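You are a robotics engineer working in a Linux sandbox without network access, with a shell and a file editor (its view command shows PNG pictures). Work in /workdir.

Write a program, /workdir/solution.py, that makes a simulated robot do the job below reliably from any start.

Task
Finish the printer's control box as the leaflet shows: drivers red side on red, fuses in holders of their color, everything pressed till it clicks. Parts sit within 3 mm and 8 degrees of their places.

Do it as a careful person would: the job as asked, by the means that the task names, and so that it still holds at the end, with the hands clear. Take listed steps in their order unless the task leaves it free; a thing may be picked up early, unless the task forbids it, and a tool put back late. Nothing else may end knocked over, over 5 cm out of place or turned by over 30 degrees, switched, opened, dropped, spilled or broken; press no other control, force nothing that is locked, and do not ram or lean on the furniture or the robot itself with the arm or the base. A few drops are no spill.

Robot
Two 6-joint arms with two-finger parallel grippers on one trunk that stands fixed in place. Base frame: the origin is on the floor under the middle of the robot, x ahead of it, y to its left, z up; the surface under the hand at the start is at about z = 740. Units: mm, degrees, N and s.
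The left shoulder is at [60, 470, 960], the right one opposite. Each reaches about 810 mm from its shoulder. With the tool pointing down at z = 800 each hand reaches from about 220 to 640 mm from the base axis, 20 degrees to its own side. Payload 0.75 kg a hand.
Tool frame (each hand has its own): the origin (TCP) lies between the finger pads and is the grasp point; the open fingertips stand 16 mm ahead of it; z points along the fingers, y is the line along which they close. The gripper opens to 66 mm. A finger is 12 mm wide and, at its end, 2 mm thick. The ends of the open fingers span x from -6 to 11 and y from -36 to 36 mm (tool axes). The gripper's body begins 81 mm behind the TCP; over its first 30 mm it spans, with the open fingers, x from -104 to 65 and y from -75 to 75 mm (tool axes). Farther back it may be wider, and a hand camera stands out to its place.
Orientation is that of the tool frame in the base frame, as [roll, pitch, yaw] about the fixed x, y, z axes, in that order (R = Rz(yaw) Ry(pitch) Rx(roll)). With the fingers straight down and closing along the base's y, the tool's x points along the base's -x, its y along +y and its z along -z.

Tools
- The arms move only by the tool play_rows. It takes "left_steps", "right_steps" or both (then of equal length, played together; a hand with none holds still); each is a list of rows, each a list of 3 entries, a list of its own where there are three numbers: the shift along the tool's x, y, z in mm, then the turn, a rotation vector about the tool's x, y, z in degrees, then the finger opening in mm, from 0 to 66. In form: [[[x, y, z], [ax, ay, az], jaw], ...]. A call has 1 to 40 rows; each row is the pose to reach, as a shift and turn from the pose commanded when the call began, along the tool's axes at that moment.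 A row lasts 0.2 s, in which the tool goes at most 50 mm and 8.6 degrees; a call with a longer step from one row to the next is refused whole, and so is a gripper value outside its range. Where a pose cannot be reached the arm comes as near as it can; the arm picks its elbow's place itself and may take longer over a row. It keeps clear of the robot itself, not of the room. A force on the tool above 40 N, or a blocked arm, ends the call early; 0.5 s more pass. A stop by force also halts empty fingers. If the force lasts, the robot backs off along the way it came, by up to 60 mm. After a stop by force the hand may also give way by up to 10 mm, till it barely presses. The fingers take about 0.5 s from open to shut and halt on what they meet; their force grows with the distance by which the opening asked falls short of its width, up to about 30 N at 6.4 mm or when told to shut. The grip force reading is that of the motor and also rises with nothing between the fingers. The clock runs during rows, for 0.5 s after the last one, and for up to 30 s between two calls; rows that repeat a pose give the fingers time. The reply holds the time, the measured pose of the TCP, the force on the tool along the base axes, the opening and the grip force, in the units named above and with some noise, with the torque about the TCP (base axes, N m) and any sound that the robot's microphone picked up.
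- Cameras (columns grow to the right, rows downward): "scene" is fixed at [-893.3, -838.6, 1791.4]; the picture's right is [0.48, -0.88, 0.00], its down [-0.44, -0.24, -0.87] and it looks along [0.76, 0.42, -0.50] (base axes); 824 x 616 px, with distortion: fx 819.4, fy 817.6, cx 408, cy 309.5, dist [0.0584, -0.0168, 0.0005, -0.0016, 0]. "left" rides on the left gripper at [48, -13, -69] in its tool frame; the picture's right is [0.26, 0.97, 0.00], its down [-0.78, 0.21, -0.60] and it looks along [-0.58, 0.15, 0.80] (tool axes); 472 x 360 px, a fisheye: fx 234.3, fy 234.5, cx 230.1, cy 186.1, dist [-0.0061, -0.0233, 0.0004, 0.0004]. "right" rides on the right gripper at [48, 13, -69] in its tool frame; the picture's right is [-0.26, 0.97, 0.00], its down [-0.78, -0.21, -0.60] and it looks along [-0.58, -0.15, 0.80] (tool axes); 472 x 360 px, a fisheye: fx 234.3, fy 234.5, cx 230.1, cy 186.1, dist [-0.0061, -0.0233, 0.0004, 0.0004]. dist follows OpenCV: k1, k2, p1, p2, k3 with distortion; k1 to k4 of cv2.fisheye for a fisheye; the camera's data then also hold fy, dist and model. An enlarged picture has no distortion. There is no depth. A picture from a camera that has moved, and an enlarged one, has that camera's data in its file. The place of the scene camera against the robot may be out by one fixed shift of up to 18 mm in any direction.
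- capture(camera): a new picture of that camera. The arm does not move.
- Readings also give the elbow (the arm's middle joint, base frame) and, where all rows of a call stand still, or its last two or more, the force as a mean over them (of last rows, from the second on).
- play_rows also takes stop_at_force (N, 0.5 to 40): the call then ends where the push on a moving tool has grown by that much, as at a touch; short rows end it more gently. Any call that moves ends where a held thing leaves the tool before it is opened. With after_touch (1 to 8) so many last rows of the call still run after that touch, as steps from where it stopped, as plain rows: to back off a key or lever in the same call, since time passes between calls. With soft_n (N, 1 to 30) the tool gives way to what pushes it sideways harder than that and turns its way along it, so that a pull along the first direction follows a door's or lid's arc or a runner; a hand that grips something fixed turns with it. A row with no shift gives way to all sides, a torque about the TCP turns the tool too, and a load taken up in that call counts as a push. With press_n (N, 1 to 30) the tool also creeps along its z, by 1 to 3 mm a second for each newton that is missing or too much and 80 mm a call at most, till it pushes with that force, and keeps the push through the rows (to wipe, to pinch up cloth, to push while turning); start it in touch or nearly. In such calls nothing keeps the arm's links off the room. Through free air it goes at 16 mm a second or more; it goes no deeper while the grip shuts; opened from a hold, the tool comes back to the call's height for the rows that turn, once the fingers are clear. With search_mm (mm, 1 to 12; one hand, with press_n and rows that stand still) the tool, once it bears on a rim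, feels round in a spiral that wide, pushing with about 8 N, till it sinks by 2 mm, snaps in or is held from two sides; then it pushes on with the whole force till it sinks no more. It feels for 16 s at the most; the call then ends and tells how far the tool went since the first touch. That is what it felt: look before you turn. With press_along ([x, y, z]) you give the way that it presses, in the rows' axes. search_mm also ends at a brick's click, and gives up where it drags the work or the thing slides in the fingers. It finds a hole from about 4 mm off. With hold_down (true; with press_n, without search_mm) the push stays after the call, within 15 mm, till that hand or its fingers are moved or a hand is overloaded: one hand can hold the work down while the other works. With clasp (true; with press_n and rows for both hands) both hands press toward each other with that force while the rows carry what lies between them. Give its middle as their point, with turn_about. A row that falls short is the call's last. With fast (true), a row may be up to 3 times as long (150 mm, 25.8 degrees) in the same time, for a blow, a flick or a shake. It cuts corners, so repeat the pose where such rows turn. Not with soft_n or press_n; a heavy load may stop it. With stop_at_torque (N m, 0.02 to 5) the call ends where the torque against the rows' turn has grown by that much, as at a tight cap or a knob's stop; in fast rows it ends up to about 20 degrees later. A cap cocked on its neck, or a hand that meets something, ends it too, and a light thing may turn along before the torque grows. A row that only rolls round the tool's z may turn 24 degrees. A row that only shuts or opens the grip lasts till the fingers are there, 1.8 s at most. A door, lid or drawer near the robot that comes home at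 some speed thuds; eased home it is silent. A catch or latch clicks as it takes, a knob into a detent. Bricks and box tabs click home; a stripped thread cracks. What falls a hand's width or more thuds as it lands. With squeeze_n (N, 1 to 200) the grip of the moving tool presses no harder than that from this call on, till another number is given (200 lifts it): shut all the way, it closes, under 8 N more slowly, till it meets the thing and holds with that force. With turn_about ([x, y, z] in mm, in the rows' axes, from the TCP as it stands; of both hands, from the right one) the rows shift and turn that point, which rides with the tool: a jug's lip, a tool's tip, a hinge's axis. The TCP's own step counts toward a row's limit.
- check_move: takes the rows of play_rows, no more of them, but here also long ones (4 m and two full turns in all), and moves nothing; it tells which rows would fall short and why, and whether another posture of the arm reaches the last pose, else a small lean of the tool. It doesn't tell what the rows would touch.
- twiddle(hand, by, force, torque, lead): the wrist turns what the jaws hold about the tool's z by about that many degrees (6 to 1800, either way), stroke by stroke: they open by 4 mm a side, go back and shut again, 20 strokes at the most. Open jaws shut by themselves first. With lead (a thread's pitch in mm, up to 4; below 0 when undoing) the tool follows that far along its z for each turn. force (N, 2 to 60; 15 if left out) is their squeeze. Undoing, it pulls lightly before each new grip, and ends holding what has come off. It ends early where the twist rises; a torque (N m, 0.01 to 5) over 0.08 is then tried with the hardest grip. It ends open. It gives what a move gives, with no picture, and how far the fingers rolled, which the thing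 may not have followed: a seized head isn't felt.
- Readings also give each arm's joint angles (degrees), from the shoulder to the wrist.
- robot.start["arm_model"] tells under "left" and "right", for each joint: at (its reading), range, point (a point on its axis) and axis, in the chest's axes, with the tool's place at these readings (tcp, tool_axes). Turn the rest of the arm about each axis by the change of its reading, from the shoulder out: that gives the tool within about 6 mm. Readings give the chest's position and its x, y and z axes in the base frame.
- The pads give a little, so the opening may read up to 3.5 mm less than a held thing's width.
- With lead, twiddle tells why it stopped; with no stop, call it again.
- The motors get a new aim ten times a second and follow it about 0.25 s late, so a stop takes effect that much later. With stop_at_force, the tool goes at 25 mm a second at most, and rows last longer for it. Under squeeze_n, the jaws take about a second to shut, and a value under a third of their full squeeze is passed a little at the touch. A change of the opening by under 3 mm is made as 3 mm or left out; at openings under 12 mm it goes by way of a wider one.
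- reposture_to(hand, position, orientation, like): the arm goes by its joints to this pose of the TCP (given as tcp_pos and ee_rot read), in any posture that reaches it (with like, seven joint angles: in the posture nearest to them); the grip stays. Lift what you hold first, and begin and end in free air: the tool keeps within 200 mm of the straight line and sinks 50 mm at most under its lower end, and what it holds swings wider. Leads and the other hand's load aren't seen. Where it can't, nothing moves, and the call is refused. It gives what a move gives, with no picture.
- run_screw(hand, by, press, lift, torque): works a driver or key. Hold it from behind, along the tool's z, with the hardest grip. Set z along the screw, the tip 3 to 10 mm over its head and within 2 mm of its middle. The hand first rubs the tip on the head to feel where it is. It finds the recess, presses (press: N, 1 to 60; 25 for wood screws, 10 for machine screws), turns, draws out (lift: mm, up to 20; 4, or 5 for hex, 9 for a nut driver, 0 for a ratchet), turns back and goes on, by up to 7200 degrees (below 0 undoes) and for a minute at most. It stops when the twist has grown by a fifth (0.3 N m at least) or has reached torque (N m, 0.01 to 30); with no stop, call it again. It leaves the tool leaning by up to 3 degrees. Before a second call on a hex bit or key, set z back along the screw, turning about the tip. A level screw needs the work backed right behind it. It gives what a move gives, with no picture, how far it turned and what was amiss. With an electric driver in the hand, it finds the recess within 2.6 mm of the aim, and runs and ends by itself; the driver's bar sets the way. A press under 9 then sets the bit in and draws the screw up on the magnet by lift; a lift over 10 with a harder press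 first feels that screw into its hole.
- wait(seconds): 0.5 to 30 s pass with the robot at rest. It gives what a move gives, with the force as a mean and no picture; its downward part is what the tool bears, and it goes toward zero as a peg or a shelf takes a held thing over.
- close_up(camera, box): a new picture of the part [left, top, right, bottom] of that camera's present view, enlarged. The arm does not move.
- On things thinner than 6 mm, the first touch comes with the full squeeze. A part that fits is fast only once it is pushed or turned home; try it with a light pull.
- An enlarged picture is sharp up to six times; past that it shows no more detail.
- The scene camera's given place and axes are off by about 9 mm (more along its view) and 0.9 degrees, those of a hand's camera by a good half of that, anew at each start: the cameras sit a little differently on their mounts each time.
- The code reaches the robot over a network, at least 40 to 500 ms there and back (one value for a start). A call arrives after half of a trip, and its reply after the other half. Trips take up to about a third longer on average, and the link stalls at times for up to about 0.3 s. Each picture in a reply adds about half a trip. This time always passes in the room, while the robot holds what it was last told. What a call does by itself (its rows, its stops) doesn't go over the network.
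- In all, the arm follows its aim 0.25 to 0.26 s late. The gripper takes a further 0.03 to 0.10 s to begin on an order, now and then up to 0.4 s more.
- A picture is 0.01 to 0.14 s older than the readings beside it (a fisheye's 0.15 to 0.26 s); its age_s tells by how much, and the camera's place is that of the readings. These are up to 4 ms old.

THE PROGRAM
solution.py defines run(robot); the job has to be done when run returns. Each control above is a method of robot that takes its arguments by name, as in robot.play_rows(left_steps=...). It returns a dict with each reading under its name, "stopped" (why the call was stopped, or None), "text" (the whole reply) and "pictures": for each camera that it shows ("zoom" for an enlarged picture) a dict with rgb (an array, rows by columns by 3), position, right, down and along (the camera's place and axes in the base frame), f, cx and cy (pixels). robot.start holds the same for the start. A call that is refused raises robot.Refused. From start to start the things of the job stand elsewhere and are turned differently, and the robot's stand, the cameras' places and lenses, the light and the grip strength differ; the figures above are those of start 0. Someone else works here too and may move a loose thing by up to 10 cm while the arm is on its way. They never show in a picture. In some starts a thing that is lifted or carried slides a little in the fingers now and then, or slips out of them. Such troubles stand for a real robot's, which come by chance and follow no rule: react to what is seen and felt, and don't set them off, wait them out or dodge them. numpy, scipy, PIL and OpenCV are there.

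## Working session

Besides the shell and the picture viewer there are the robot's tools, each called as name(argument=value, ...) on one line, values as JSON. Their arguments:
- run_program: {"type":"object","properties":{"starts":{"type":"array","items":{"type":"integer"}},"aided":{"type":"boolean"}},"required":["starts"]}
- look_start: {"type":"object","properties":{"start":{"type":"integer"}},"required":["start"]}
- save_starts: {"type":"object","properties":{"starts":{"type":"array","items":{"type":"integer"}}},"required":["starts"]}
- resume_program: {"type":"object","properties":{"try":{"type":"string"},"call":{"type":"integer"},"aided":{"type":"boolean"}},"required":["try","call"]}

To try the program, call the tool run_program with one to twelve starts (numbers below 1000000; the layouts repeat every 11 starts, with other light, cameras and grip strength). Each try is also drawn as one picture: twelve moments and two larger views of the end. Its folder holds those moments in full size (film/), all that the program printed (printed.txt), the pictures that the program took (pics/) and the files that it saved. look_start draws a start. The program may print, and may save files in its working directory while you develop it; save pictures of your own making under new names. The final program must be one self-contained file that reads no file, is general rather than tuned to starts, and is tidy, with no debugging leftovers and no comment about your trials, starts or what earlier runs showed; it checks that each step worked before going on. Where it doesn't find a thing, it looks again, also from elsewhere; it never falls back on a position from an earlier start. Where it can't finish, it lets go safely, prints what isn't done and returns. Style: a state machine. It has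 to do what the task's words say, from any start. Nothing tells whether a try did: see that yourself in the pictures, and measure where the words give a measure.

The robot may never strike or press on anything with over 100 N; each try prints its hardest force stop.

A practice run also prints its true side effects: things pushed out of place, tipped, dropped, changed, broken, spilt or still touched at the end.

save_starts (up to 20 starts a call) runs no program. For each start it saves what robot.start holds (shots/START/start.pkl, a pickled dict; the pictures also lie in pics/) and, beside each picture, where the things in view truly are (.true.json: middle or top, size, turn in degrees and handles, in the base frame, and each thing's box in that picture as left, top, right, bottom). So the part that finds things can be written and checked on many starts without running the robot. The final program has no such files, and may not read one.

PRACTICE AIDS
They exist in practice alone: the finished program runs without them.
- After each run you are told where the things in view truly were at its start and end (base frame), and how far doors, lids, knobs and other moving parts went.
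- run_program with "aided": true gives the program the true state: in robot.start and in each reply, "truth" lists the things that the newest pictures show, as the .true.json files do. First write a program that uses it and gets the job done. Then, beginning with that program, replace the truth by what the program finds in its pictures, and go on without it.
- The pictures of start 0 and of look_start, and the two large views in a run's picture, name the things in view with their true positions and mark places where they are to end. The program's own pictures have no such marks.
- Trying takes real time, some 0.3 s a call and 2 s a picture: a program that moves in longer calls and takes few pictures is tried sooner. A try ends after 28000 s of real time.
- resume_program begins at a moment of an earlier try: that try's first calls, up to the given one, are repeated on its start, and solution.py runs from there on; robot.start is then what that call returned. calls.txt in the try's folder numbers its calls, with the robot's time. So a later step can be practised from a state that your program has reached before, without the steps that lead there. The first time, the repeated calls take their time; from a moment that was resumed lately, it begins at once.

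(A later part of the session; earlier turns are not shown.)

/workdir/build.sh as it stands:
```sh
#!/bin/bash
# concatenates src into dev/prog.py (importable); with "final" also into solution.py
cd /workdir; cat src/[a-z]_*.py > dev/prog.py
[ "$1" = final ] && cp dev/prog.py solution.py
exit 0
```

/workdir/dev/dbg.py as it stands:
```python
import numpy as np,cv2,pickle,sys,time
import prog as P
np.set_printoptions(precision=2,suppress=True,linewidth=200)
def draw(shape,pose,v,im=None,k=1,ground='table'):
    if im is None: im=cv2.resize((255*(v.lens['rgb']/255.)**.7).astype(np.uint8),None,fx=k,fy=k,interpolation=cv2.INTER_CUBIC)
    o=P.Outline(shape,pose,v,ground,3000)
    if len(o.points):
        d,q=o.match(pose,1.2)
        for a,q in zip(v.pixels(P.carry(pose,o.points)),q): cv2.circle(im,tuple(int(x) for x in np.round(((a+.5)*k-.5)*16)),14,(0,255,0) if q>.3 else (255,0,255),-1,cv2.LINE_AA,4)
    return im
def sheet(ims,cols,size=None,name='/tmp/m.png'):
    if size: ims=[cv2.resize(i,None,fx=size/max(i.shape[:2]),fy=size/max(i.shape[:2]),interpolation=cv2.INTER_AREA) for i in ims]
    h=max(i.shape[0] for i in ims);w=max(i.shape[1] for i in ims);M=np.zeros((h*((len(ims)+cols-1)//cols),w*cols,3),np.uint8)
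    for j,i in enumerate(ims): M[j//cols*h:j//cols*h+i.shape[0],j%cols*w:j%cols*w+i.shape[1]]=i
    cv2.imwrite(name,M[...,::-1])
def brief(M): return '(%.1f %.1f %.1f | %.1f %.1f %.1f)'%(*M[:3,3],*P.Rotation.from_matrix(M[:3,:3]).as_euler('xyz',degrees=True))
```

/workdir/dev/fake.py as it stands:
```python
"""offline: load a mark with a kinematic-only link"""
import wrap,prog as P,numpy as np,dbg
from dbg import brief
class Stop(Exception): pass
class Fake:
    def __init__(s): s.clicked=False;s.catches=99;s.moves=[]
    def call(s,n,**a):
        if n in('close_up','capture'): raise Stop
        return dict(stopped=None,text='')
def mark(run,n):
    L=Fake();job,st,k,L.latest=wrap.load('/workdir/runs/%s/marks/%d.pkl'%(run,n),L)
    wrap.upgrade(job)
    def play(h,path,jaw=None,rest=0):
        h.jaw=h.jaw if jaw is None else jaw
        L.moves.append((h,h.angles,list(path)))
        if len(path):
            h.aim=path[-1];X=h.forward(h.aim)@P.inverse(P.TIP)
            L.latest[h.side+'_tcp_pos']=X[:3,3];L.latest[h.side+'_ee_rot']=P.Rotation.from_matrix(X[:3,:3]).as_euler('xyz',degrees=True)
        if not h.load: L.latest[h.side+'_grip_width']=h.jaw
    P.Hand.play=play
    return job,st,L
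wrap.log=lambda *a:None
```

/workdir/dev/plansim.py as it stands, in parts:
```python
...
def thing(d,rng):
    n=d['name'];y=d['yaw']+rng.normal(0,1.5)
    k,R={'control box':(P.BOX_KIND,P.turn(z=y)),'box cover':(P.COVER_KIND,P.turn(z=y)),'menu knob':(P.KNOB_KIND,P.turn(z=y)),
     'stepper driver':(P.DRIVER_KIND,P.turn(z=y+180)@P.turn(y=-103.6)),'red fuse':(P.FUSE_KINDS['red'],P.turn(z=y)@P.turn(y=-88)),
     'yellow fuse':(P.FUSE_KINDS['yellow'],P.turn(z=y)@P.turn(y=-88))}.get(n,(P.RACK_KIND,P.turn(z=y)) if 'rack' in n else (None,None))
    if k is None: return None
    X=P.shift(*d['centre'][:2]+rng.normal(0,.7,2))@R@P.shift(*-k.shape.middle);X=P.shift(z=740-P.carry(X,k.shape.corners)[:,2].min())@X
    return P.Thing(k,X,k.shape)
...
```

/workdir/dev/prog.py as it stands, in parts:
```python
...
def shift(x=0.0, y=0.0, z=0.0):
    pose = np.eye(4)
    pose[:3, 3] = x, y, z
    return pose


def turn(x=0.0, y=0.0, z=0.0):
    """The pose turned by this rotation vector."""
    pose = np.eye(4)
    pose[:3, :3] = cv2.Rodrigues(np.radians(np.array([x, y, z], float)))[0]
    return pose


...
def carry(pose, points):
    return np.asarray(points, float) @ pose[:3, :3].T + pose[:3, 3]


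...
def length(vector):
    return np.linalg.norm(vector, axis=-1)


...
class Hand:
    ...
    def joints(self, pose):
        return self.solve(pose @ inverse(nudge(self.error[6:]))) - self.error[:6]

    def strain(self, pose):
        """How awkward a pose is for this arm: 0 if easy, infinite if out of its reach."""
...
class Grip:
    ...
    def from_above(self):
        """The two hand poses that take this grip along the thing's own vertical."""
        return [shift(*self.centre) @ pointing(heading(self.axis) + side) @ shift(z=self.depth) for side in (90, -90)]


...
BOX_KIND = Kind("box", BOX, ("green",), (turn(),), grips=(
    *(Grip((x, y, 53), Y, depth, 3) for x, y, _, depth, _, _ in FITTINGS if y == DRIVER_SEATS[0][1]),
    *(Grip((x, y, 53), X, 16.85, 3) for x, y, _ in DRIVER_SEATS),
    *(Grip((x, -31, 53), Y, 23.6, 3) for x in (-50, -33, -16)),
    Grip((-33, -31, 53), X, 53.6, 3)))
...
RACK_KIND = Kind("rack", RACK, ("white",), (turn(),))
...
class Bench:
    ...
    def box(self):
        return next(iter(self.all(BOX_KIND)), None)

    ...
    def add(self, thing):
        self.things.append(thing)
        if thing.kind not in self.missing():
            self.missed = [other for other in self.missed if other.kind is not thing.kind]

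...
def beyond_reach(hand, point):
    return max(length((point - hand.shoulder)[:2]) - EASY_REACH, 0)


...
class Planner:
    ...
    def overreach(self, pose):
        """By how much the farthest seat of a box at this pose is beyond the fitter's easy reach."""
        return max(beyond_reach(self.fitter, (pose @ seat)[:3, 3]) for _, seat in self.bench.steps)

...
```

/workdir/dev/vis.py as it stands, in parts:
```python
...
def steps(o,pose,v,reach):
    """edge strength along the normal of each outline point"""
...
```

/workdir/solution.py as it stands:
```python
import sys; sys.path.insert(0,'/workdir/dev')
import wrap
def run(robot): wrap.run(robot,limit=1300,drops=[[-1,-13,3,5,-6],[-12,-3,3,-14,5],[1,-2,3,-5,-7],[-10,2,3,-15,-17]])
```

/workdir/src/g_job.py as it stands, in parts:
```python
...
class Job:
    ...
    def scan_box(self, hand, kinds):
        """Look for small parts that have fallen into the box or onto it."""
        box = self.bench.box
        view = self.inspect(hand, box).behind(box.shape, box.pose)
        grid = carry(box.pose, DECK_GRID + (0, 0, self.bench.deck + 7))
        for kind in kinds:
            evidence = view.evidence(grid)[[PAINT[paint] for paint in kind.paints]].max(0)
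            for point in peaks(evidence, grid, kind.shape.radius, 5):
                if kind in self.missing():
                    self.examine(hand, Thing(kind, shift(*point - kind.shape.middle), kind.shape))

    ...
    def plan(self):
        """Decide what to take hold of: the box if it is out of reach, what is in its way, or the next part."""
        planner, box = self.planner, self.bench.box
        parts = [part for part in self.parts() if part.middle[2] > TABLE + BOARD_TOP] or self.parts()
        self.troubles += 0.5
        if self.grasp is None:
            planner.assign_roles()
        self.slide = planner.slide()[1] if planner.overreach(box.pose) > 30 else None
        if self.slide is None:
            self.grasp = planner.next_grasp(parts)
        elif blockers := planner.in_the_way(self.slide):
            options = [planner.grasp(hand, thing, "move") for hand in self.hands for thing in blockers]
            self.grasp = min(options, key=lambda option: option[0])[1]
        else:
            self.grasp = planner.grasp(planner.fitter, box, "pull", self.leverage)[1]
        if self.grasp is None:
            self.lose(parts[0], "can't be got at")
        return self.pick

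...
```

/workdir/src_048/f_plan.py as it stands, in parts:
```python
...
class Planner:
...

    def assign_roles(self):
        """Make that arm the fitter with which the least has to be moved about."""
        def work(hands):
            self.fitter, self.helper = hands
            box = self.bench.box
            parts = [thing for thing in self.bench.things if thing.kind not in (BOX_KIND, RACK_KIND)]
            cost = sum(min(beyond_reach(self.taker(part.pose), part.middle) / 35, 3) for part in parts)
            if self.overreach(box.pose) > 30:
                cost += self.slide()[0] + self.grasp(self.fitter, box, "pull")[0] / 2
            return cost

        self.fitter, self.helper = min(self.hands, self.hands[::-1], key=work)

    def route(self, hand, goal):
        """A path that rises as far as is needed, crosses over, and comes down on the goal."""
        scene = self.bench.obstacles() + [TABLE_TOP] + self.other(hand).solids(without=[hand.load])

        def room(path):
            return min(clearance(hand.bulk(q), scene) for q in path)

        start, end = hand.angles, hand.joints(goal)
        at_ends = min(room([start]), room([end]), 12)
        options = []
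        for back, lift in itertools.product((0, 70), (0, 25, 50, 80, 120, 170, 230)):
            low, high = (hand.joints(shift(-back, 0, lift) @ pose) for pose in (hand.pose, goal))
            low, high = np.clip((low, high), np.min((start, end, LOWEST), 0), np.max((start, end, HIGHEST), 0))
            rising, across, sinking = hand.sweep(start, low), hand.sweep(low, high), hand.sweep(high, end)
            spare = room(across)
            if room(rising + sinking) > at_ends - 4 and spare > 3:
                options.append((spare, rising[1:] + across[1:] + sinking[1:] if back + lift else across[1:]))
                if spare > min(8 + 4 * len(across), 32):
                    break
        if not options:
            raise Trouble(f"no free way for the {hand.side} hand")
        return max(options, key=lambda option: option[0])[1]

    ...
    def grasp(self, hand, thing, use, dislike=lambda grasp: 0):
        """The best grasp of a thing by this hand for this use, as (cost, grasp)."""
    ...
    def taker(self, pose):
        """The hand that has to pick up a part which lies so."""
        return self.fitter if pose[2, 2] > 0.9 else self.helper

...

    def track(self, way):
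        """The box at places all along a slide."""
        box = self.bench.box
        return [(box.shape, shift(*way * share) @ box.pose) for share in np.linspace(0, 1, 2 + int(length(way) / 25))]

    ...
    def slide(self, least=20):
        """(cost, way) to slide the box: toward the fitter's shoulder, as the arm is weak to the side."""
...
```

```bash
cd /workdir/dev; ls ../runs/049_start127/marks | sort -n | tail -40 | tr '\n' ' '; echo; ls ../runs/049_start130/marks | sort -n | tail -40| tr '\n' ' '; cat > /tmp/t1.py <<'E'
import sys; sys.path.insert(0,'/workdir/dev')
import fake,prog as P,numpy as np,glob,os
from dbg import brief
for run in ('049_start127','049_start130'):
    ns=sorted(int(os.path.basename(f)[:-4]) for f in glob.glob(f'/workdir/runs/{run}/marks/*.pkl'))
    n=[k for k in ns if k>680][0]
    job,st,L=fake.mark(run,n)
    pl=job.planner;box=job.bench.box
    print(run,n,st,'fitter',pl.fitter.side,'box',brief(box.pose),'over',pl.overreach(box.pose))
    for kind,seat in job.bench.steps:
        for g in kind.fitting[:2]:
          for pose in g.from_above():
            for yaw in kind.turns[:2]:
                p=box.pose@seat@P.turn(z=yaw)@pose
                print('  ',kind.name,yaw,round(P.beyond_reach(pl.fitter,p[:3,3])),np.round(P.length((p[:3,3]-pl.fitter.shoulder)[:2])),pl.fitter.strain(p),pl.fitter.strain(P.shift(z=60)@p),np.round(pl.fitter.joints(p)),round(P.length(P.carry(p,P.WRIST)-pl.fitter.shoulder)))
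E
OMP_NUM_THREADS=1 python3 /tmp/t1.py
```

```text
545.pkl 556.pkl 569.pkl 571.pkl 573.pkl 583.pkl 594.pkl 596.pkl 598.pkl 607.pkl 618.pkl 620.pkl 622.pkl 631.pkl 639.pkl 641.pkl 643.pkl 652.pkl 663.pkl 665.pkl 667.pkl 676.pkl 686.pkl 688.pkl 690.pkl 700.pkl 711.pkl 713.pkl 715.pkl 724.pkl 734.pkl 736.pkl 738.pkl 747.pkl 758.pkl 760.pkl 762.pkl 772.pkl 784.pkl 786.pkl 
559.pkl 568.pkl 580.pkl 589.pkl 600.pkl 609.pkl 622.pkl 624.pkl 626.pkl 627.pkl 629.pkl 644.pkl 655.pkl 664.pkl 675.pkl 677.pkl 679.pkl 689.pkl 698.pkl 700.pkl 702.pkl 712.pkl 725.pkl 727.pkl 729.pkl 738.pkl 750.pkl 752.pkl 754.pkl 763.pkl 774.pkl 776.pkl 778.pkl 788.pkl 798.pkl 800.pkl 802.pkl 812.pkl 822.pkl 824.pkl 049_start127 686 recover fitter right box (334.5 -2.2 740.9 | 0.2 0.6 24.9) over 77.23466181681351
   yellow fuse 0 77 612.0 inf inf [ 58.  65.  29.   0.  85. -58.] 618
   yellow fuse 180 77 612.0 inf inf [ 57.  65.  29.   1.  85. 122.] 615
   yellow fuse 0 77 612.0 inf inf [ 57.  65.  29.   1.  85. 122.] 615
   yellow fuse 180 77 612.0 inf inf [ 58.  65.  29.   0.  85. -58.] 618
   cover 0 9 544.0 0.49302331750806255 0.49245196483334064 [  60.   45.   62.    1.   71. -146.] 549
   cover 0 9 544.0 0.11793644635855063 0.11801496735957295 [60. 47. 59.  0. 73. 34.] 554
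   knob 0 43 578.0 0.9629028659885955 inf [ 54.  56.  42.   0.  81. -62.] 586
   knob 20 43 578.0 0.9740311082427091 inf [ 54.  56.  43.   0.  81. -82.] 585
   knob 0 43 578.0 1.059509011982133 1.6511589729345946 [ 53.  55.  43.   1.  81. 118.] 583
   knob 20 43 578.0 1.0473791168637365 inf [53. 56. 42.  1. 81. 98.] 584
   knob 0 43 578.0 0.9801859693417296 inf [ 54.  55.  43.   0.  81. -92.] 585
   knob 20 43 578.0 0.9976064577211841 1.575429209304366 [  54.   55.   44.    0.   80. -112.] 584
   knob 0 43 578.0 1.0418655409447992 inf [53. 56. 42.  1. 82. 88.] 585
   knob 20 43 578.0 1.0276854841604106 inf [53. 56. 41.  1. 82. 68.] 586
049_start130 689 pick fitter right box (344.0 34.0 740.8 | -0.1 0.5 23.7) over 112.96257981681265
   yellow fuse 0 113 648.0 inf inf [ 59.  65.  29.  -0.  86. -55.] 654
   yellow fuse 180 113 648.0 inf inf [ 59.  65.  29.  -0.  86. 124.] 650
   yellow fuse 0 113 648.0 inf inf [ 59.  65.  29.  -0.  86. 124.] 650
   yellow fuse 180 113 648.0 inf inf [ 59.  65.  29.  -0.  86. -55.] 654
   cover 0 46 581.0 1.2669829744244039 inf [  61.   56.   41.   -0.   82. -143.] 586
   cover 0 46 581.0 1.147987022740978 inf [61. 58. 38. -0. 84. 37.] 591
   knob 0 77 612.0 inf inf [ 55.  63.  29.  -0.  88. -59.] 620
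   knob 20 77 612.0 inf inf [ 55.  63.  29.  -0.  88. -79.] 619
   knob 0 77 612.0 inf inf [ 55.  63.  29.  -0.  88. 120.] 617
   knob 20 77 612.0 inf inf [ 55.  63.  29.  -0.  88. 101.] 618
   knob 0 77 612.0 inf inf [ 55.  63.  29.  -0.  88. -89.] 619
   knob 20 77 612.0 inf inf [  55.   63.   29.   -0.   88. -109.] 618
   knob 0 77 612.0 inf inf [55. 63. 29. -0. 88. 91.] 619
   knob 20 77 612.0 inf inf [55. 63. 29. -0. 88. 71.] 620
```

```bash
cd /workdir; cp -r src src_049; python3 - <<'E'
p='src/g_job.py';s=open(p).read()
old="""        if self.grasp is None:
            planner.assign_roles()
        self.slide = planner.slide()[1] if planner.overreach(box.pose) > 30 else None
"""
new="""        far = planner.overreach(box.pose) > 30
        if self.grasp is None or (far and planner.slide()[1] is None):
            planner.assign_roles()
        self.slide = planner.slide()[1] if planner.overreach(box.pose) > 30 else None
"""
assert old in s
new="""        if self.grasp is None or (planner.too_far() and planner.slide()[1] is None):
            planner.assign_roles()
        self.slide = planner.slide()[1] if planner.too_far() else None
"""
open(p,'w').write(s.replace(old,new))
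p='src/f_plan.py';s=open(p).read()
old="""            box = self.bench.box
            parts = [thing for thing in self.bench.things if thing.kind not in (BOX_KIND, RACK_KIND)]
            cost = sum(min(beyond_reach(self.taker(part.pose), part.middle) / 35, 3) for part in parts)
            if self.overreach(box.pose) > 30:
                cost += self.slide()[0] + self.grasp(self.fitter, box, "pull")[0] / 2
"""
new="""            parts = [thing for thing in self.bench.things if thing.kind not in (BOX_KIND, RACK_KIND)]
            cost = sum(min(beyond_reach(self.taker(part.pose), part.middle) / 35, 3) for part in parts)
            if self.too_far():
                cost += self.slide()[0] + self.grasp(self.fitter, self.bench.box, "pull")[0] / 2
"""
assert old in s
s=s.replace(old,new)
old="""    def track(self, way):
"""
new="""    def too_far(self):
        return self.overreach(self.bench.box.pose) > 30

    def track(self, way):
"""
s=s.replace(old,new)
open(p,'w').write(s)
E
./build.sh; cat > /tmp/t2.py <<'E'
import sys; sys.path.insert(0,'/workdir/dev')
import fake,prog as P,numpy as np,glob,os
from dbg import brief
for run in ('049_start127','049_start130'):
    ns=sorted(int(os.path.basename(f)[:-4]) for f in glob.glob(f'/workdir/runs/{run}/marks/*.pkl'))
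    for n in [k for k in ns if k>640]:
        job,st,L=fake.mark(run,n)
        if st=='plan' or (st=='pick' and not job.holder):
            pl=job.planner;box=job.bench.box
            before=pl.fitter.side
            job.troubles=0
            nx=job.plan()
            print(run,n,st,before,'->',pl.fitter.side,'over',round(pl.overreach(box.pose)),job.slide,nx.__name__,job.grasp.hand.side,job.grasp.use,job.grasp.thing.kind.name)
            break
E
cd dev; OMP_NUM_THREADS=1 python3 /tmp/t2.py
```

```text
049_start127 652 pick right -> left over 51 None pick left move yellow fuse
049_start130 644 pick right -> left over 28 None pick right pass yellow fuse
```

```bash
cd /workdir; cat src/b_shapes.py src/c_vision.py
```

```text
# ---------------------------------------------------------------------------------------------
# Solid models
# ---------------------------------------------------------------------------------------------

TABLE = 740.0

# Each paint as (log brightness, red - green, yellow - blue), and how far each of these strays.
PAINTS = {
    "red": ((-0.5, 1.15, 0.68), (0.45, 0.28, 0.16)),
    "yellow": ((0.05, 0.2, 0.92), (0.4, 0.09, 0.17)),
    "gold": ((-0.45, 0.27, 0.52), (0.45, 0.18, 0.25)),
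    "orange": ((0.0, 0.64, 0.78), (0.3, 0.13, 0.13)),
    "green": ((-0.72, -0.6, 0.12), (0.33, 0.23, 0.09)),
    "teal": ((-0.25, -0.63, -0.36), (0.4, 0.11, 0.09)),
    "navy": ((-0.75, -0.29, -0.55), (0.25, 0.1, 0.18)),
    "white": ((0.35, 0.02, 0.05), (0.35, 0.06, 0.09)),
    "grey": ((-0.1, -0.01, 0.01), (0.55, 0.07, 0.1)),
    "black": ((-1.35, 0.0, 0.01), (0.42, 0.1, 0.12)),
    "table": ((-0.15, -0.19, -0.25), (0.45, 0.07, 0.1)),
    "slate": ((-0.5, -0.15, -0.21), (0.4, 0.08, 0.11)),
    "any": ((-0.1, 0.0, 0.0), (0.62, 0.6, 0.6)),
    "hidden": ((0.0, 0.0, 0.0), (9.0, 9.0, 9.0)),
}
PAINT = {name: index for index, name in enumerate(PAINTS)}
TONE, STRAY = (np.array([paint[i] for paint in PAINTS.values()], np.float32) for i in (0, 1))


def contrast_signs():
    """For each pair of paints, which way each colour channel surely steps between them."""
    level = np.exp(TONE[:, :1])
    mean = level * np.c_[np.ones(len(TONE)), TONE[:, 1:]]
    stray = np.hypot(mean * STRAY[:, :1], level * STRAY * [0, 1, 1])
    step = mean[:, None] - mean[None]
    return np.sign(step) * (np.abs(step) > np.hypot(stray[:, None], stray[None]))


CONTRAST = contrast_signs()


class Shape:
    """A body made of convex solids, each given as (lower and upper ring of corners, paint)."""

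    def __init__(self, solids):
        self.solids = list(solids)
        normals, offsets, first, paints, edges, beside, smooth = [], [], [], [], [], [], []
        for (low, high), paint in self.solids:
            count, base = len(low), len(normals)
            after = (np.arange(count) + 1) % count
            caps = [np.cross(ring, ring[after]).sum(0) for ring in (low, high)]
            normal = np.r_[np.cross(high[after] - low, high - low[after]), caps]
            centre = np.r_[(low + high + low[after] + high[after]) / 4, [low.mean(0), high.mean(0)]]
            outward = np.sign((normal * (centre - centre[-2:].mean(0))).sum(1))
            normal *= (outward / length(normal))[:, None]
            first.append(base)
            normals += list(normal)
            offsets += list((normal * centre).sum(1))
            paints += [PAINT[paint]] * (count + 2)
            for i in range(count):
                edges += [(low[i], low[after[i]]), (high[i], high[after[i]]), (low[i], high[i])]
                beside += [(base + i, base + j) for j in (count, count + 1, (i - 1) % count)]
                smooth += [False, False, count > 8]
        self.normal, self.offset, self.first, self.paint = map(np.array, (normals, offsets, first, paints))
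        self.edges, self.beside, self.smooth = map(np.array, (edges, beside, smooth))
        self.solid = np.repeat(np.arange(len(first)), np.diff(first + [len(normals)]))
        self.corners = self.edges[:, 0]
        self.middle = (self.corners.min(0) + self.corners.max(0)) / 2
        self.radius = length(self.corners - self.middle).max()
        self.large = self.radius > 80
        along = [np.linspace(a, b, 2 + int(length(b - a) / self.radius * 5)) for a, b in self.edges]
        points = np.concatenate(along)
        self.points = points[np.unique((points / self.radius * 12).round(), axis=0, return_index=True)[1]]

    def distance(self, pose, hull):
        """How far, at the least, each ball of a hull stays outside the shape."""
        points = carry(inverse(pose), hull[:, :3])
        apart = length(points - self.middle) - self.radius
        near = apart - hull[:, 3] < 60
        if near.any():
            apart[near] = np.maximum.reduceat(points[near] @ self.normal.T - self.offset, self.first, 1).min(1)
        return apart - hull[:, 3]

    def cast(self, pose, eye, rays):
        """For unit rays from the eye: how far each goes till it meets the shape, and which face."""
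        eye, rays = carry(inverse(pose), eye), rays @ pose[:3, :3]
        depth, face = np.full(len(rays), np.inf), np.zeros(len(rays), int)
        near = np.flatnonzero(length(np.cross(rays, self.middle - eye)) < self.radius)
        for batch in np.array_split(near, 1 + len(near) // 2000) if len(near) else ():
            slope = (rays[batch] @ self.normal.T).astype(np.float32)
            slope[slope == 0] = 1e-9
            reach = (self.offset - self.normal @ eye).astype(np.float32) / slope
            enter = np.where(slope < 0, reach, -np.inf)
            inside = np.maximum.reduceat(enter, self.first, 1)
            outside = np.minimum.reduceat(np.where(slope > 0, reach, np.inf), self.first, 1)
            inside[(inside > outside) | (inside < 0)] = np.inf
            depth[batch] = inside.min(1)
            face[batch] = np.where(self.solid == inside.argmin(1)[:, None], enter, -np.inf).argmax(1)
        return depth, face


def cast(scene, eye, rays, ground="table"):
    """Distance to, and paint of, what each ray meets first in a list of (shape, pose)."""
    depth, paint = np.full(len(rays), np.inf), np.full(len(rays), PAINT[ground])
    for shape, pose in scene:
        reach, face = shape.cast(pose, eye, rays)
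        nearer = reach < depth
        depth[nearer], paint[nearer] = reach[nearer], shape.paint[face[nearer]]
    return depth, paint


def solid_hull(shape, pose):
    return np.c_[carry(pose, shape.points), np.zeros(len(shape.points))]


def clearance(hull, scene):
    """How far a hull, given as points with radii, stays from a list of (shape, pose)."""
    return min(shape.distance(pose, hull).min() for shape, pose in scene)


def block(x, y, width, depth, heights, paint, taper=0.0):
    square = np.array([(-1, -1), (1, -1), (1, 1), (-1, 1)])
    rings = [square * (width / 2 - inset, depth / 2 - inset) + (x, y) for inset in (0, taper)]
    return np.array([np.c_[ring, [z] * 4] for ring, z in zip(rings, heights)], float), paint


def drum(x, y, radii, heights, paint, sides=24):
    angle = np.arange(sides) * 2 * np.pi / sides
    rings = [np.c_[x + r * np.cos(angle), y + r * np.sin(angle), [z] * sides] for r, z in zip(radii, heights)]
    return np.array(rings), paint


@functools.lru_cache
def fingers(opening, pad=0.0):
    """Both fingers in the hand's frame, whose origin lies between their very ends."""
    def ring(side, x, y, z):
        x, y = (x[0] - pad, x[1] + pad), side * (opening / 2 + np.array([y[0] - pad, y[1] + pad]))
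        return [(x[0], y[0], z), (x[1], y[0], z), (x[1], y[1], z), (x[0], y[1], z)]

    solids = []
    for side in (1, -1):
        tip = [ring(side, (-19.6, 12.8), (4.0, 19.4), -40), ring(side, (-5, 5), (-0.1, 1.6), pad)]
        root = [ring(side, (-40, 22), (3, 32), -76), ring(side, (-21, 14), (3, 21), -38)]
        solids += [(np.array(tip, float), "black"), (np.array(root, float), "hidden")]
    return Shape(solids)


@functools.lru_cache
def gripper(opening, outward):
    """The fingers with the camera, the body and the wrist behind them."""
    return Shape(fingers(opening).solids + [
        block(45, -13 * outward, 32, 36, (-100, -72), "hidden"),
        block(-22, 0, 170, 150, (-160, -97), "hidden"),
        drum(0, 0, (50, 50), (-260, -160), "hidden", 8),
    ])


# The box, its origin on the table under its middle. Each part's own origin lies where it seats.
DRIVER_SEATS = [(x, 22, 55.24) for x in (-63, -35, -7, 21)]
FUSE_SEATS = {"red": (47, 22, 55.73), "yellow": (69, 22, 55.73)}
COVER_SEAT = (0, 0, 40)
SHAFT, SHAFT_TOP = (60, -31), 88
BOARD_TOP, COVER_TOP = 47, 78

# What stands on the board, as the arguments of block().
FITTINGS = [
    *((x + side, y, 4.15, 22.3, (BOARD_TOP, z), paint)
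      for x, y, z in DRIVER_SEATS for side, paint in ((-6.35, "red"), (6.35, "black"))),
    *((x, 49.3, 12.3, 5.7, (BOARD_TOP, 51.5), "white") for x, _, _ in DRIVER_SEATS),
    *((x, y, 8.8, 22.76, (BOARD_TOP, z), paint) for paint, (x, y, z) in FUSE_SEATS.items()),
    (-33, -31, 53.6, 23.6, (BOARD_TOP, 56.6), "black"),
    (20, -32, 16, 16, (BOARD_TOP, 48.5), "black"),
    (*SHAFT, 11, 11, (BOARD_TOP, 54), "grey"),
]
BOX = Shape([
    block(0, 0, 140, 80, (0, 5), "hidden"),
    block(0, 0, 174, 114, (5, 38), "slate"),
    block(0, 0, 186, 126, (38, 40), "grey"),
    block(0, 0, 179, 119, (40, 44.5), "grey"),
    block(0, 0, 179, 119, (44.5, 46.8), "grey", 2.5),
    block(0, 0, 172.4, 112.6, (46, 46.9), "black"),
    block(0, 0, 168, 108, (46, BOARD_TOP), "green"),
    block(-33, -31, 46.4, 16.2, (56, 56.7), "navy"),
    drum(*SHAFT, (3, 3), (54, SHAFT_TOP), "grey", 12),
    *(block(*fitting) for fitting in FITTINGS),
])
COVER = Shape([
    block(0, 0, 186, 126, (0, 38), "teal"),
    block(0, 3, 69, 30, (38, 56), "teal"),
    block(-33, -31, 48, 19, (37, 38.1), "grey"),
    drum(*SHAFT, (4.5, 4.5), (37, 38.1), "black", 16),
    *(block(7 * i, 3, 2.5, 18, (55, 56.1), "black") for i in range(-4, 5)),
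])
DRIVER = Shape([
    *(block(x, 0, 2.5, 20.3, z, paint)
      for x, paint in ((-6.35, "red"), (6.35, "black")) for z in ((0, 2.5), (4.1, 4.5))),
    block(0, 0, 15.2, 20.4, (2.5, 4.1), "white"),
    block(0, 0, 9, 14, (4.65, 6), "grey"),
    block(0, 0, 8, 13.9, (6, 17.05), "black"),
    *(block(x, 0, 1, 14, (6, 17.1), "grey") for x in (-4, -2, 0, 2, 4)),
    *(block(x, (i - 3.5) * 2.54, 0.6, 0.6, (-5.5, 0), "gold") for x in (-6.35, 6.35) for i in range(8)),
])
FUSES = {
    paint: Shape([
        block(0, 0, 4.9, 18.4, (0, 10.7), paint),
        block(0, 0, 5.9, 19.1, (10.7, 12.6), paint),
        *(block(0, y, 0.65, 5.4, (-6.6, 0), "grey") for y in (-4.8, 4.8)),
        *(block(0, y, 2, 2, (12, 12.65), "grey") for y in (-7.1, 7.1)),
    ])
    for paint in FUSE_SEATS
}
KNOB = Shape([
    drum(0, 0, (12.1, 12.2), (0, 14.5), "orange"),
    drum(0, 0, (12.2, 11.0), (14.5, 18), "orange"),
    drum(0, 0, (3.2, 3.2), (-0.1, 1), "black", 12),
])
RACK = Shape([block(0, 0, 90, 40, (0, 3), "white"), *(block(x, 0, 9, 23, (3, 12), "white") for x in (-22, 22))])
FOREARM_SHAPE = Shape([block(150, 0, 380, 90, (-45, 45), "hidden")])

# What is fixed: the table, the robot's own stand, and the far end of the table with the leaflet.
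FREE_DEPTH, FULL_DEPTH = 725, 800   # how far out the table is surely free, and how far things may lie
TABLE_TOP = Shape([block(500, 0, 3000, 3000, (TABLE - 300, TABLE), "table")]), shift()
STAND = Shape([block(-200, 0, 760, 1400, (770, 833), "hidden")]), shift()
FAR_END = Shape([block(200, 0, 400, 2000, (0, 600), "hidden")])


# ---------------------------------------------------------------------------------------------
# Seeing: finding a model in a picture by its colours, and fitting it to the edges
# ---------------------------------------------------------------------------------------------


def unit(vector):
    return vector / length(vector)[..., None]


def project(lens, points):
    """Pixels of points that are given in the camera's axes."""
    across = length(points[..., :2])[..., None] + 1e-9
    if lens.get("model") == "fisheye":
        angle = np.arctan2(across, points[..., 2:])
        radius = angle * np.polyval([*lens["dist"][::-1], 1], angle ** 2)
    else:
        radius = across / np.maximum(points[..., 2:], 1e-3)
    focal = lens["f"], lens.get("fy", lens["f"])
    return points[..., :2] / across * radius * focal + (lens["cx"] - 0.5, lens["cy"] - 0.5)


class View:
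    """A picture, the pose of its camera, and the (shape, pose) pairs that may hide things in it."""

    def __init__(self, picture, camera, screens=()):
        self.lens, self.camera, self.screens = picture, camera, list(screens)
        channels = np.array([[1 / 3, 1, 0.5], [1 / 3, -1, 0.5], [1 / 3, 0, -1]], np.float32)
        self.colour = cv2.GaussianBlur(picture["rgb"].astype(np.float32), (0, 0), 0.8) @ channels

    @property
    def eye(self):
        return self.camera[:3, 3]

    def move(self, change):
        """Correct the place of the camera, and of its own fingers, which are the first screen."""
        self.camera = change @ self.camera
        self.screens = [(shape, change @ pose) for shape, pose in self.screens[:1]] + self.screens[1:]

    def behind(self, shape, pose):
        """The same view with one more screen."""
        view = copy.copy(self)
        view.screens = self.screens + [(shape, pose)]
        return view

    def pixels(self, points):
        return project(self.lens, carry(inverse(self.camera), points))

    def shows(self, pixels):
        inside = ((pixels > 4) & (pixels < np.array(self.colour.shape[1::-1]) - 5)).all(-1)
        if self.lens.get("model") == "fisheye":
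            inside &= length(pixels - (self.lens["cx"], self.lens["cy"])) < self.lens["f"] * 0.97
        return inside

    def exposure(self, shape, pose):
        """The share of a posed shape that no screen hides."""
        way = carry(pose, shape.points) - self.eye
        return np.mean(cast(self.screens, self.eye, unit(way))[0] > length(way) - 2)

    def sample(self, pixels, blur=0.0):
        colour = cv2.GaussianBlur(self.colour, (0, 0), blur) if blur > 0.7 else self.colour
        return cv2.remap(colour, pixels.astype(np.float32), None, cv2.INTER_LINEAR, None, cv2.BORDER_REPLICATE)

    def evidence(self, grid):
        """For each paint, from -1 to 1: how much better than what is known it explains each point."""
        pixels = self.pixels(grid)
        colour = self.sample(pixels, 0.35 * np.median(length(np.diff(pixels, axis=1))))
        level = colour[..., :1] + 15
        tone = np.concatenate([np.log(level / 130), colour[..., 1:] / level], -1)
        misfit = np.stack([0.5 * (((tone - mean) / stray) ** 2).sum(-1) + np.log(stray).sum()
                           for mean, stray in zip(TONE, STRAY)]).clip(max=1.0)
        known = cast(self.screens, self.eye, unit(grid - self.eye).reshape(-1, 3))[1].reshape(grid.shape[:2])
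        ground = np.full(known.shape, np.inf)
        for paint in np.unique(known):
            near = cv2.dilate((known == paint).astype(np.uint8), np.ones((3, 3))) > 0
            ground[near] = np.minimum(ground, misfit[paint])[near]
        clear = self.shows(pixels) & (cv2.dilate((known == PAINT["hidden"]).astype(np.uint8), np.ones((3, 3))) == 0)
        return ((ground - misfit) / 3).clip(-1, 1).astype(np.float32) * clear


class Outline:
    """Points along those edges of a posed shape that a view shows."""

    def __init__(self, shape, pose, view, ground, most):
        front = (shape.normal @ carry(inverse(pose), view.eye) > shape.offset)[shape.beside]
        wanted = np.where(shape.smooth, front[:, 0] != front[:, 1], front.any(1))
        wanted &= shape.paint[shape.beside[:, 0]] != PAINT["hidden"]
        wanted &= (carry(inverse(view.camera) @ pose, shape.edges)[..., 2] > 5).all(1)
        edge = np.flatnonzero(wanted)
        ends = view.pixels(carry(pose, shape.edges[edge]))
        count = np.minimum(length(ends[:, 1] - ends[:, 0]) / 4 + 0.6, 400).astype(int)
        share = (np.arange(count.sum()) - np.repeat(count.cumsum() - count, count) + 0.5) / np.repeat(count, count)
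        edge = np.repeat(edge, count)
        along = shape.edges[edge, 1] - shape.edges[edge, 0]
        points = shape.edges[edge, 0] + along * share[:, None]
        keep = np.flatnonzero(view.shows(view.pixels(carry(pose, points))))
        keep = keep[np.linspace(0, len(keep) - 1, min(len(keep), most)).astype(int)]
        edge, along, points = edge[keep], along[keep] @ pose[:3, :3].T, points[keep]

        world = carry(pose, points)
        depth = length(world - view.eye)
        aside = unit(np.cross(world - view.eye, along)) * (0.8 * depth / view.lens["f"])[:, None]
        tangent = unit(view.pixels(world + 0.01 * unit(along)) - view.pixels(world))
        normal = tangent[:, ::-1] * (1, -1)
        normal *= np.sign(((view.pixels(world + aside) - view.pixels(world)) * normal).sum(1))[:, None]
        rays = unit(np.r_[world + aside, world - aside] - view.eye)
        reach, face = (found.reshape(2, -1) for found in shape.cast(pose, view.eye, rays))
        screened = cast(view.screens, view.eye, rays)[0].reshape(2, -1)
        paint = np.where(np.isfinite(reach), shape.paint[face], PAINT[ground])
        paint[screened < reach] = PAINT["any"]
        same = paint[0] == paint[1]
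        seen = ((shape.solid[face] == shape.solid[shape.beside[edge, 0]]) & np.isfinite(reach)).any(0)
        seen &= (reach.min(0) > depth * (1 - 5 / view.lens["f"]) - 0.25) & (screened > depth).all(0)
        seen &= (paint != PAINT["hidden"]).all(0)
        seen &= ~(same & ((shape.normal[face[0]] * shape.normal[face[1]]).sum(1) > 0.9))
        self.view, self.points, self.normal = view, points[seen], normal[seen]
        self.sign, self.weight = CONTRAST[paint[0], paint[1]][seen], np.where(same, 0.25, 1.0)[seen]

    def strength(self, slope):
        """How strongly these colour steps across each point speak for its edge."""
        slope, sign = slope * (1, 0.8, 0.8), self.sign[:, None]
        right = np.where(sign == 0, 0.6 * np.abs(slope), np.maximum(slope * sign, 0))
        return np.maximum(length(right) - 1.5 * length(np.maximum(-slope * sign, 0)), 0)

    def match(self, pose, sigma):
        """For each point: how many pixels off the likeliest edge lies, and how good that edge is."""
        reach = int(2.5 * sigma) + 4
        steps = np.arange(-reach, reach + 1)
        line = self.view.pixels(carry(pose, self.points))[:, None] + steps[:, None] * self.normal[:, None]
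        aside = self.normal[:, None, ::-1] * (1.5, -1.5)
        colour = sum(self.view.sample(line + aside * i) for i in (-1, 0, 1)) / 3
        strength = self.strength(colour[:, 2:] - colour[:, :-2])
        before, here, after = strength[:, :-2], strength[:, 1:-1], strength[:, 2:]
        peak = (here > before) & (here >= after)
        off = steps[2:-2] + np.where(peak, 0.5 * (before - after) / np.minimum(before - 2 * here + after, -1e-6), 0)
        quality = peak * here ** 2 / (here ** 2 + 81) * np.exp(-0.5 * (off / sigma) ** 2)
        return off[np.arange(len(off)), quality.argmax(1)], quality.max(1)

    def likely_shifts(self, pose, slack, count):
        """The poses, shifted across the line of sight by up to `slack`, at which the edges suit best."""
        points = carry(pose, self.points)
        centre = points.mean(0)
        grid = facing_grid(self.view.eye, centre, slack / 20, 20)
        moves = self.view.pixels(grid) - self.view.pixels(centre)
        blur = max(length(moves[20, 21]), 1.2)
        pixels, across = self.view.pixels(points)[:, None] + moves.reshape(-1, 2), self.normal[:, None] * blur
        step = self.strength(self.view.sample(pixels + across, blur) - self.view.sample(pixels - across, blur))
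        score = (self.weight @ (step / (step + 15))).reshape(grid.shape[:2]).astype(np.float32)
        tops = score == cv2.dilate(score, np.ones((3, 3)))
        return [shift(*point - centre) @ pose for point in grid[tops][np.argsort(-score[tops])[:count]]]


def fit(shape, pose, views, spread, sigmas, ground="table", prior=None, most=600):
    """Move a shape onto the edges in the views. Gives its pose and the share of edges found.

    `spread` tells how far, along and about its own axes, it may lie from `prior`.
    """
    prior = pose if prior is None else prior
    stiffness = np.diag(1.0 / np.square(spread))
    for sigma in sigmas:
        outlines = [Outline(shape, pose, view, ground, most) for view in views]
        outlines = [outline for outline in outlines if len(outline.points)]
        for _ in range(2):
            normal, pull = stiffness.copy(), -stiffness @ gap(prior, pose)
            for outline in outlines:
                off, quality = outline.match(pose, sigma)
                pixels = outline.view.pixels(carry(pose, outline.points + 0.1 * np.eye(4, 3, -1)[:, None]))
                slope = ((pixels[1:] - pixels[0]) * outline.normal).sum(-1).T / 0.1
                slope = np.c_[slope, np.radians(np.cross(outline.points, slope))]
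                weight = outline.weight * quality / (2 * sigma) ** 2
                normal += slope.T @ (slope * weight[:, None])
                pull += slope.T @ (weight * off)
            pose = pose @ nudge(np.linalg.solve(normal, pull))
    found = sum(outline.match(pose, sigmas[-1])[1] @ outline.weight for outline in outlines)
    return pose, found / (sum(outline.weight.sum() for outline in outlines) + 10)


def best_fit(shape, prior, guesses, views, spread):
    """Fit closely from the expected pose and coarsely from other guesses, and polish what suits best."""
    starts = [(prior, (3, 2, 1.2)), *((guess, (10, 6, 3.5, 2, 1.2)) for guess in guesses)]
    tried = [fit(shape, start, views, spread, sigmas, "any", prior, 250) for start, sigmas in starts]
    return fit(shape, max(tried, key=lambda one: one[1])[0], views, spread, (2, 1.2, 1.2), "any", prior, 1500)


def facing_grid(eye, centre, cell, half):
    """A square grid of points round `centre`, across the line of sight."""
    sight = unit(centre - eye)
    across = unit(np.cross(sight, np.eye(3)[np.abs(sight).argmin()]))
    steps = np.arange(-half, half + 1) * cell
    return centre + steps[None, :, None] * across + steps[:, None, None] * np.cross(sight, across)


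def uncovered(scene, eye, grid):
    """Which points of a grid, seen from the eye, have nothing of a scene in front of them or just behind."""
    return cast(scene, eye, unit(grid - eye).reshape(-1, 3))[0].reshape(grid.shape[:2]) > 900


def colour_fit(shape, pose, view):
    """The share of a posed shape, as far as it is in sight, that has the right colours."""
    grid = facing_grid(view.eye, carry(pose, shape.middle), shape.radius / 28, 28)
    evidence, rays = view.evidence(grid).reshape(len(PAINT), -1), unit(grid - view.eye).reshape(-1, 3)
    depth, face = shape.cast(pose, view.eye, rays)
    seen = np.flatnonzero((depth < cast(view.screens, view.eye, rays)[0]) & view.shows(view.pixels(grid)).ravel())
    return evidence[shape.paint[face[seen]], seen].sum() / (len(seen) + 100)


def likely_poses(shape, view, centre, slack, attitudes, count):
    """Try each attitude at all places within `slack` of `centre`; give the poses that suit best."""
    cell, half = shape.radius / 15, 15
    spare = int(slack / cell) + 1
    grid = facing_grid(view.eye, centre, cell, half + spare)
    windows = np.lib.stride_tricks.sliding_window_view(view.evidence(grid), (2 * spare + 1,) * 2, (1, 2))
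    rays = unit(grid[spare:-spare, spare:-spare] - view.eye).reshape(-1, 3)
    found = []
    for attitude in attitudes:
        pose = placed(attitude, centre) @ shift(*-shape.middle)
        depth, face = shape.cast(pose, view.eye, rays)
        hit = np.flatnonzero(np.isfinite(depth))
        score = windows[(shape.paint[face[hit]], *np.divmod(hit, 2 * half + 1))].sum(0)
        row, column = np.unravel_index(score.argmax(), score.shape)
        found.append((score.max(), shift(*grid[row + half, column + half] - centre) @ pose))
    return [pose for _, pose in sorted(found, key=lambda one: -one[0])[:count]]


def peaks(evidence, grid, size, count):
    """The points of a grid at which the evidence forms a patch of about this radius."""
    sigma = 0.45 * size / length(grid[0, 1] - grid[0, 0])
    patch = cv2.GaussianBlur(evidence.clip(0), (0, 0), sigma)
    patch -= cv2.GaussianBlur(patch, (0, 0), 3 * sigma)
    tops = (patch == cv2.dilate(patch, np.ones((int(4 * sigma) | 1,) * 2))) & (patch > 0.08)
    return grid[tops][np.argsort(-patch[tops])[:count]]


def landings(shape, pose, eye, scene):
    """Slide a pose along the line of sight. Gives where it rests on the table, and on a thing of the scene."""
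    sight = unit(carry(pose, shape.middle) - eye)
    pose = shift(*sight * (TABLE - carry(pose, shape.corners)[:, 2].min()) / sight[2]) @ pose
    back = 100 / -sight[2]
    while scene and back > 0:
        room = clearance(solid_hull(shape, shift(*-sight * back) @ pose), scene)
        if room < -1.5:
            return [pose, shift(*-sight * back) @ pose]
        back -= max(room, 0.7)
    return [pose]


def recognise(shape, view, guesses, spread, slack=np.inf):
    """Fit each guess and then poses near the best. Gives the pose, and from 0 to 1 how well it agrees."""
    sight = carry(guesses[0], shape.middle) - view.eye
    reach = min(shape.radius / 12, slack / 4)
    sigmas = np.geomspace(max(reach * view.lens["f"] / length(sight), 2), 1.2, 5)

    def tried(guess, prior):
        pose, edges = fit(shape, guess, [view], spread, sigmas, prior=prior, most=300)
        astray = length(pose[:3, 3] - guesses[0][:3, 3]) / slack
        return edges + 0.5 * colour_fit(shape, pose, view) - 0.08 * astray, pose, prior

    best = max((tried(guess, guess) for guess in guesses), key=lambda one: one[0])
    for _ in range(3):
        merit, pose, prior = best
        ways = 1.5 * reach * np.r_[pose[:3, :2].T, [3 * unit(sight)]]
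        near = [shift(*way) @ placed(prior, pose[:3, 3]) for way in np.r_[ways, -ways]]
        best = max(best, *(tried(guess, prior) for guess in near), key=lambda one: one[0])
        if best[0] < merit + 0.02:
            break
    pose, edges = fit(shape, best[1], [view], np.maximum(spread, 3), (2, 1.2, 1.2), prior=best[2], most=1500)
    return pose, edges if shape.large else (2 * edges + colour_fit(shape, pose, view)) / 3


def follow(shape, pose, view, slack, swing=4.0, attitudes=()):
    """Find a thing again within `slack` and `swing` of a pose, or turned as one of `attitudes`."""
    guesses = [pose] + likely_poses(shape, view, carry(pose, shape.middle), slack, [pose, *attitudes], 4)
    outline = Outline(shape, pose, view, "table", 250)
    if len(outline.points):
        guesses += outline.likely_shifts(pose, slack, 4)
    return recognise(shape, view, guesses, (slack / 2,) * 3 + (swing,) * 3, slack)


def likelier(shape, pose, twin, views, margin):
    """A pose, or else its look-alike `twin` if that explains the edges and colours better by this margin."""
    def weighed(start):
        found = fit(shape, start, views, (1, 1, 1, 3, 3, 3), (4, 2.5, 1.2), "any", most=400)[0]
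        outlines = [Outline(shape, found, view, "any", 1500) for view in views]
        edges = sum((one.match(found, 3)[1] - 0.4) @ one.weight for one in outlines if len(one.points))
        colours = np.mean([colour_fit(shape, found, view) for view in views])
        return edges, sum(one.weight.sum() for one in outlines), colours, found

    edges, total, colours, found = zip(weighed(pose), weighed(pose @ twin))
    lead = (edges[1] - edges[0]) / (max(total) + 10) + 0.5 * (colours[1] - colours[0])
    return found[1] if lead > margin else pose


def levelled(pose):
    return shift(*pose[:3, 3]) @ turn(z=heading(pose[:, 0]))
```

```bash
cd /workdir; python3 - <<'E'
p='src/f_plan.py';s=open(p).read()
old=s[s.index("    def assign_roles(self):"):s.index("    def route(self, hand, goal):")]
new='''    def assign_roles(self):
        """Make that arm the fitter with which the least has to be moved about, or else the one nearer the seat."""
        def work(hands):
            self.fitter, self.helper = hands
            box, seat = self.bench.box, self.bench.steps[0][1]
            parts = [thing for thing in self.bench.things if thing.kind not in (BOX_KIND, RACK_KIND)]
            cost = sum(min(beyond_reach(self.taker(part.pose), part.middle) / 35, 3) for part in parts)
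            if self.too_far():
                sliding = self.slide()[0] + self.grasp(self.fitter, box, "pull")[0] / 2
                cost += min(sliding, 100 + beyond_reach(self.fitter, (box.pose @ seat)[:3, 3]))
            return cost

        self.fitter, self.helper = min(self.hands, self.hands[::-1], key=work)

'''
open(p,'w').write(s.replace(old,new))
E
./build.sh; cat > /tmp/t2.py <<'E'
import sys; sys.path.insert(0,'/workdir/dev')
import fake,prog as P,numpy as np,glob,os
from dbg import brief
for run in ('049_start127','049_start130'):
    ns=sorted(int(os.path.basename(f)[:-4]) for f in glob.glob(f'/workdir/runs/{run}/marks/*.pkl'))
    for n in [k for k in ns if k>640]:
        job,st,L=fake.mark(run,n)
        if st=='plan' or (st=='pick' and not job.holder):
          for _ in range(3):
            pl=job.planner;box=job.bench.box
            before=pl.fitter.side
            job.troubles=0
            nx=job.plan()
            print(run,n,st,before,'->',pl.fitter.side,'over',round(pl.overreach(box.pose)),job.slide,nx.__name__,job.grasp.hand.side,job.grasp.use,job.grasp.thing.kind.name,[round(P.beyond_reach(pl.fitter,(box.pose@job.bench.steps[0][1])[:3,3]))])
            job.bench.steps.pop(0)
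          break
E
cd dev; OMP_NUM_THREADS=1 python3 /tmp/t2.py; cd ..; (cd dev; OMP_NUM_THREADS=1 timeout 500 python3 plansim.py "0 1 2 3 4 5" "1" 0.1 > /tmp/ps_a.txt 2>&1 &  OMP_NUM_THREADS=1 timeout 500 python3 plansim.py "6 7 8 9 10" "1" 0.1 > /tmp/ps_b.txt 2>&1; wait); cat /tmp/ps_a.txt /tmp/ps_b.txt | cut -c1-220
```

```text
049_start127 652 pick right -> left over 51 None pick left move yellow fuse [1]
049_start127 652 pick left -> right over 43 None pick right move cover [8]
049_start127 652 pick right -> right over 43 None pick right fit knob [43]
049_start130 644 pick right -> left over 28 None pick right pass yellow fuse [0]
049_start130 644 pick left -> left over 28 None pick right move cover [0]
049_start130 644 pick left -> left over 28 None pick right move knob [28]
Traceback (most recent call last):
  File "/workdir/dev/plansim.py", line 61, in <module>
    for lay in eval(sys.argv[1]):
               ~~~~^^^^^^^^^^^^^
  File "<string>", line 1
    0 1 2 3 4 5
      ^
SyntaxError: invalid syntax
Traceback (most recent call last):
  File "/workdir/dev/plansim.py", line 61, in <module>
    for lay in eval(sys.argv[1]):
               ~~~~^^^^^^^^^^^^^
  File "<string>", line 1
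    6 7 8 9 10
      ^
SyntaxError: invalid syntax
```

```bash
cd /workdir/dev; (OMP_NUM_THREADS=1 timeout 550 python3 plansim.py "[0,1,2,3,4,5]" "[1]" 0.1 > /tmp/ps_a.txt 2>&1 &  OMP_NUM_THREADS=1 timeout 550 python3 plansim.py "[6,7,8,9,10]" "[1]" 0.1 > /tmp/ps_b.txt 2>&1; wait); cat /tmp/ps_a.txt /tmp/ps_b.txt | cut -c1-220
```

```text
L0 s1 left 0 moves 4 t20 H[60 29 16 16] rmove:kno rmove:dri rmove:dri ~ rmove:dri rpull:box ~ ~ ~ ~ ~
L1 s1 left 0 moves 3 t16 H[79 28 16 16] rpull:box lmove:dri rmove:red ~ lmove:kno
L2 s1 left 0 moves 1 t15 H[72 25 16 16] rmove:dri rpull:box ~
L3 s1 left 0 moves 3 t20 H[70 21 16 16] rmove:dri rmove:kno rpull:box rmove:red
L4 s1 left 0 moves 2 t16 H[68 27 16 16] rmove:kno rmove:cov rpull:box ~ ~
L5 s1 left 0 moves 1 t13 H[67 30 16 16] rmove:cov rpull:box
L6 s1 left 0 moves 2 t12 H[87 23 16 16] lmove:red rmove:cov
L7 s1 left 0 moves 9 t21 H[65 28 16 16] lmove:dri lpull:box lmove:dri lmove:dri lmove:red lmove:yel rmove:cov ~ rmove:cov ~ rmove:cov rmove:kno
L8 s1 left 0 moves 3 t20 H[72 25 16 16] rmove:kno rmove:cov rpull:box lmove:red
L9 s1 left 0 moves 1 t13 H[72 28 16 16] rmove:kno rpull:box
L10 s1 left 0 moves 1 t14 H[64 30 16 16] rmove:kno rpull:box
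```

```bash
cd /workdir; ./build.sh final; awk 'length>120{print FILENAME": "FNR}' solution.py; python3 -m pyflakes solution.py 2>&1 | head; python3 - <<'E'
import re,ast,collections
s=open('/workdir/solution.py').read()
t=ast.parse(s)
names=set()
for n in ast.walk(t):
    if isinstance(n,(ast.FunctionDef,ast.ClassDef)): names.add(n.name)
    if isinstance(n,ast.Name) and isinstance(n.ctx,ast.Store): names.add(n.id)
    if isinstance(n,ast.Attribute) and isinstance(n.ctx,ast.Store): names.add(n.attr)
    if isinstance(n,ast.arg): names.add(n.arg)
    if isinstance(n,ast.alias): names.add(n.asname or n.name)
c=collections.Counter(re.findall(r'\w+',s))
print([n for n in names if c[n]<2])
print(re.findall(r'(?i).*\b(?:open\(|pickle|truth|debug|trial|start \d|run \d).*',s))
E
wc solution.py; cp -r src src_050; cp solution.py solution_050.py
```

```text
python3.13: No module named pyflakes
[]
[]
  2089  12693 105000 solution.py
```

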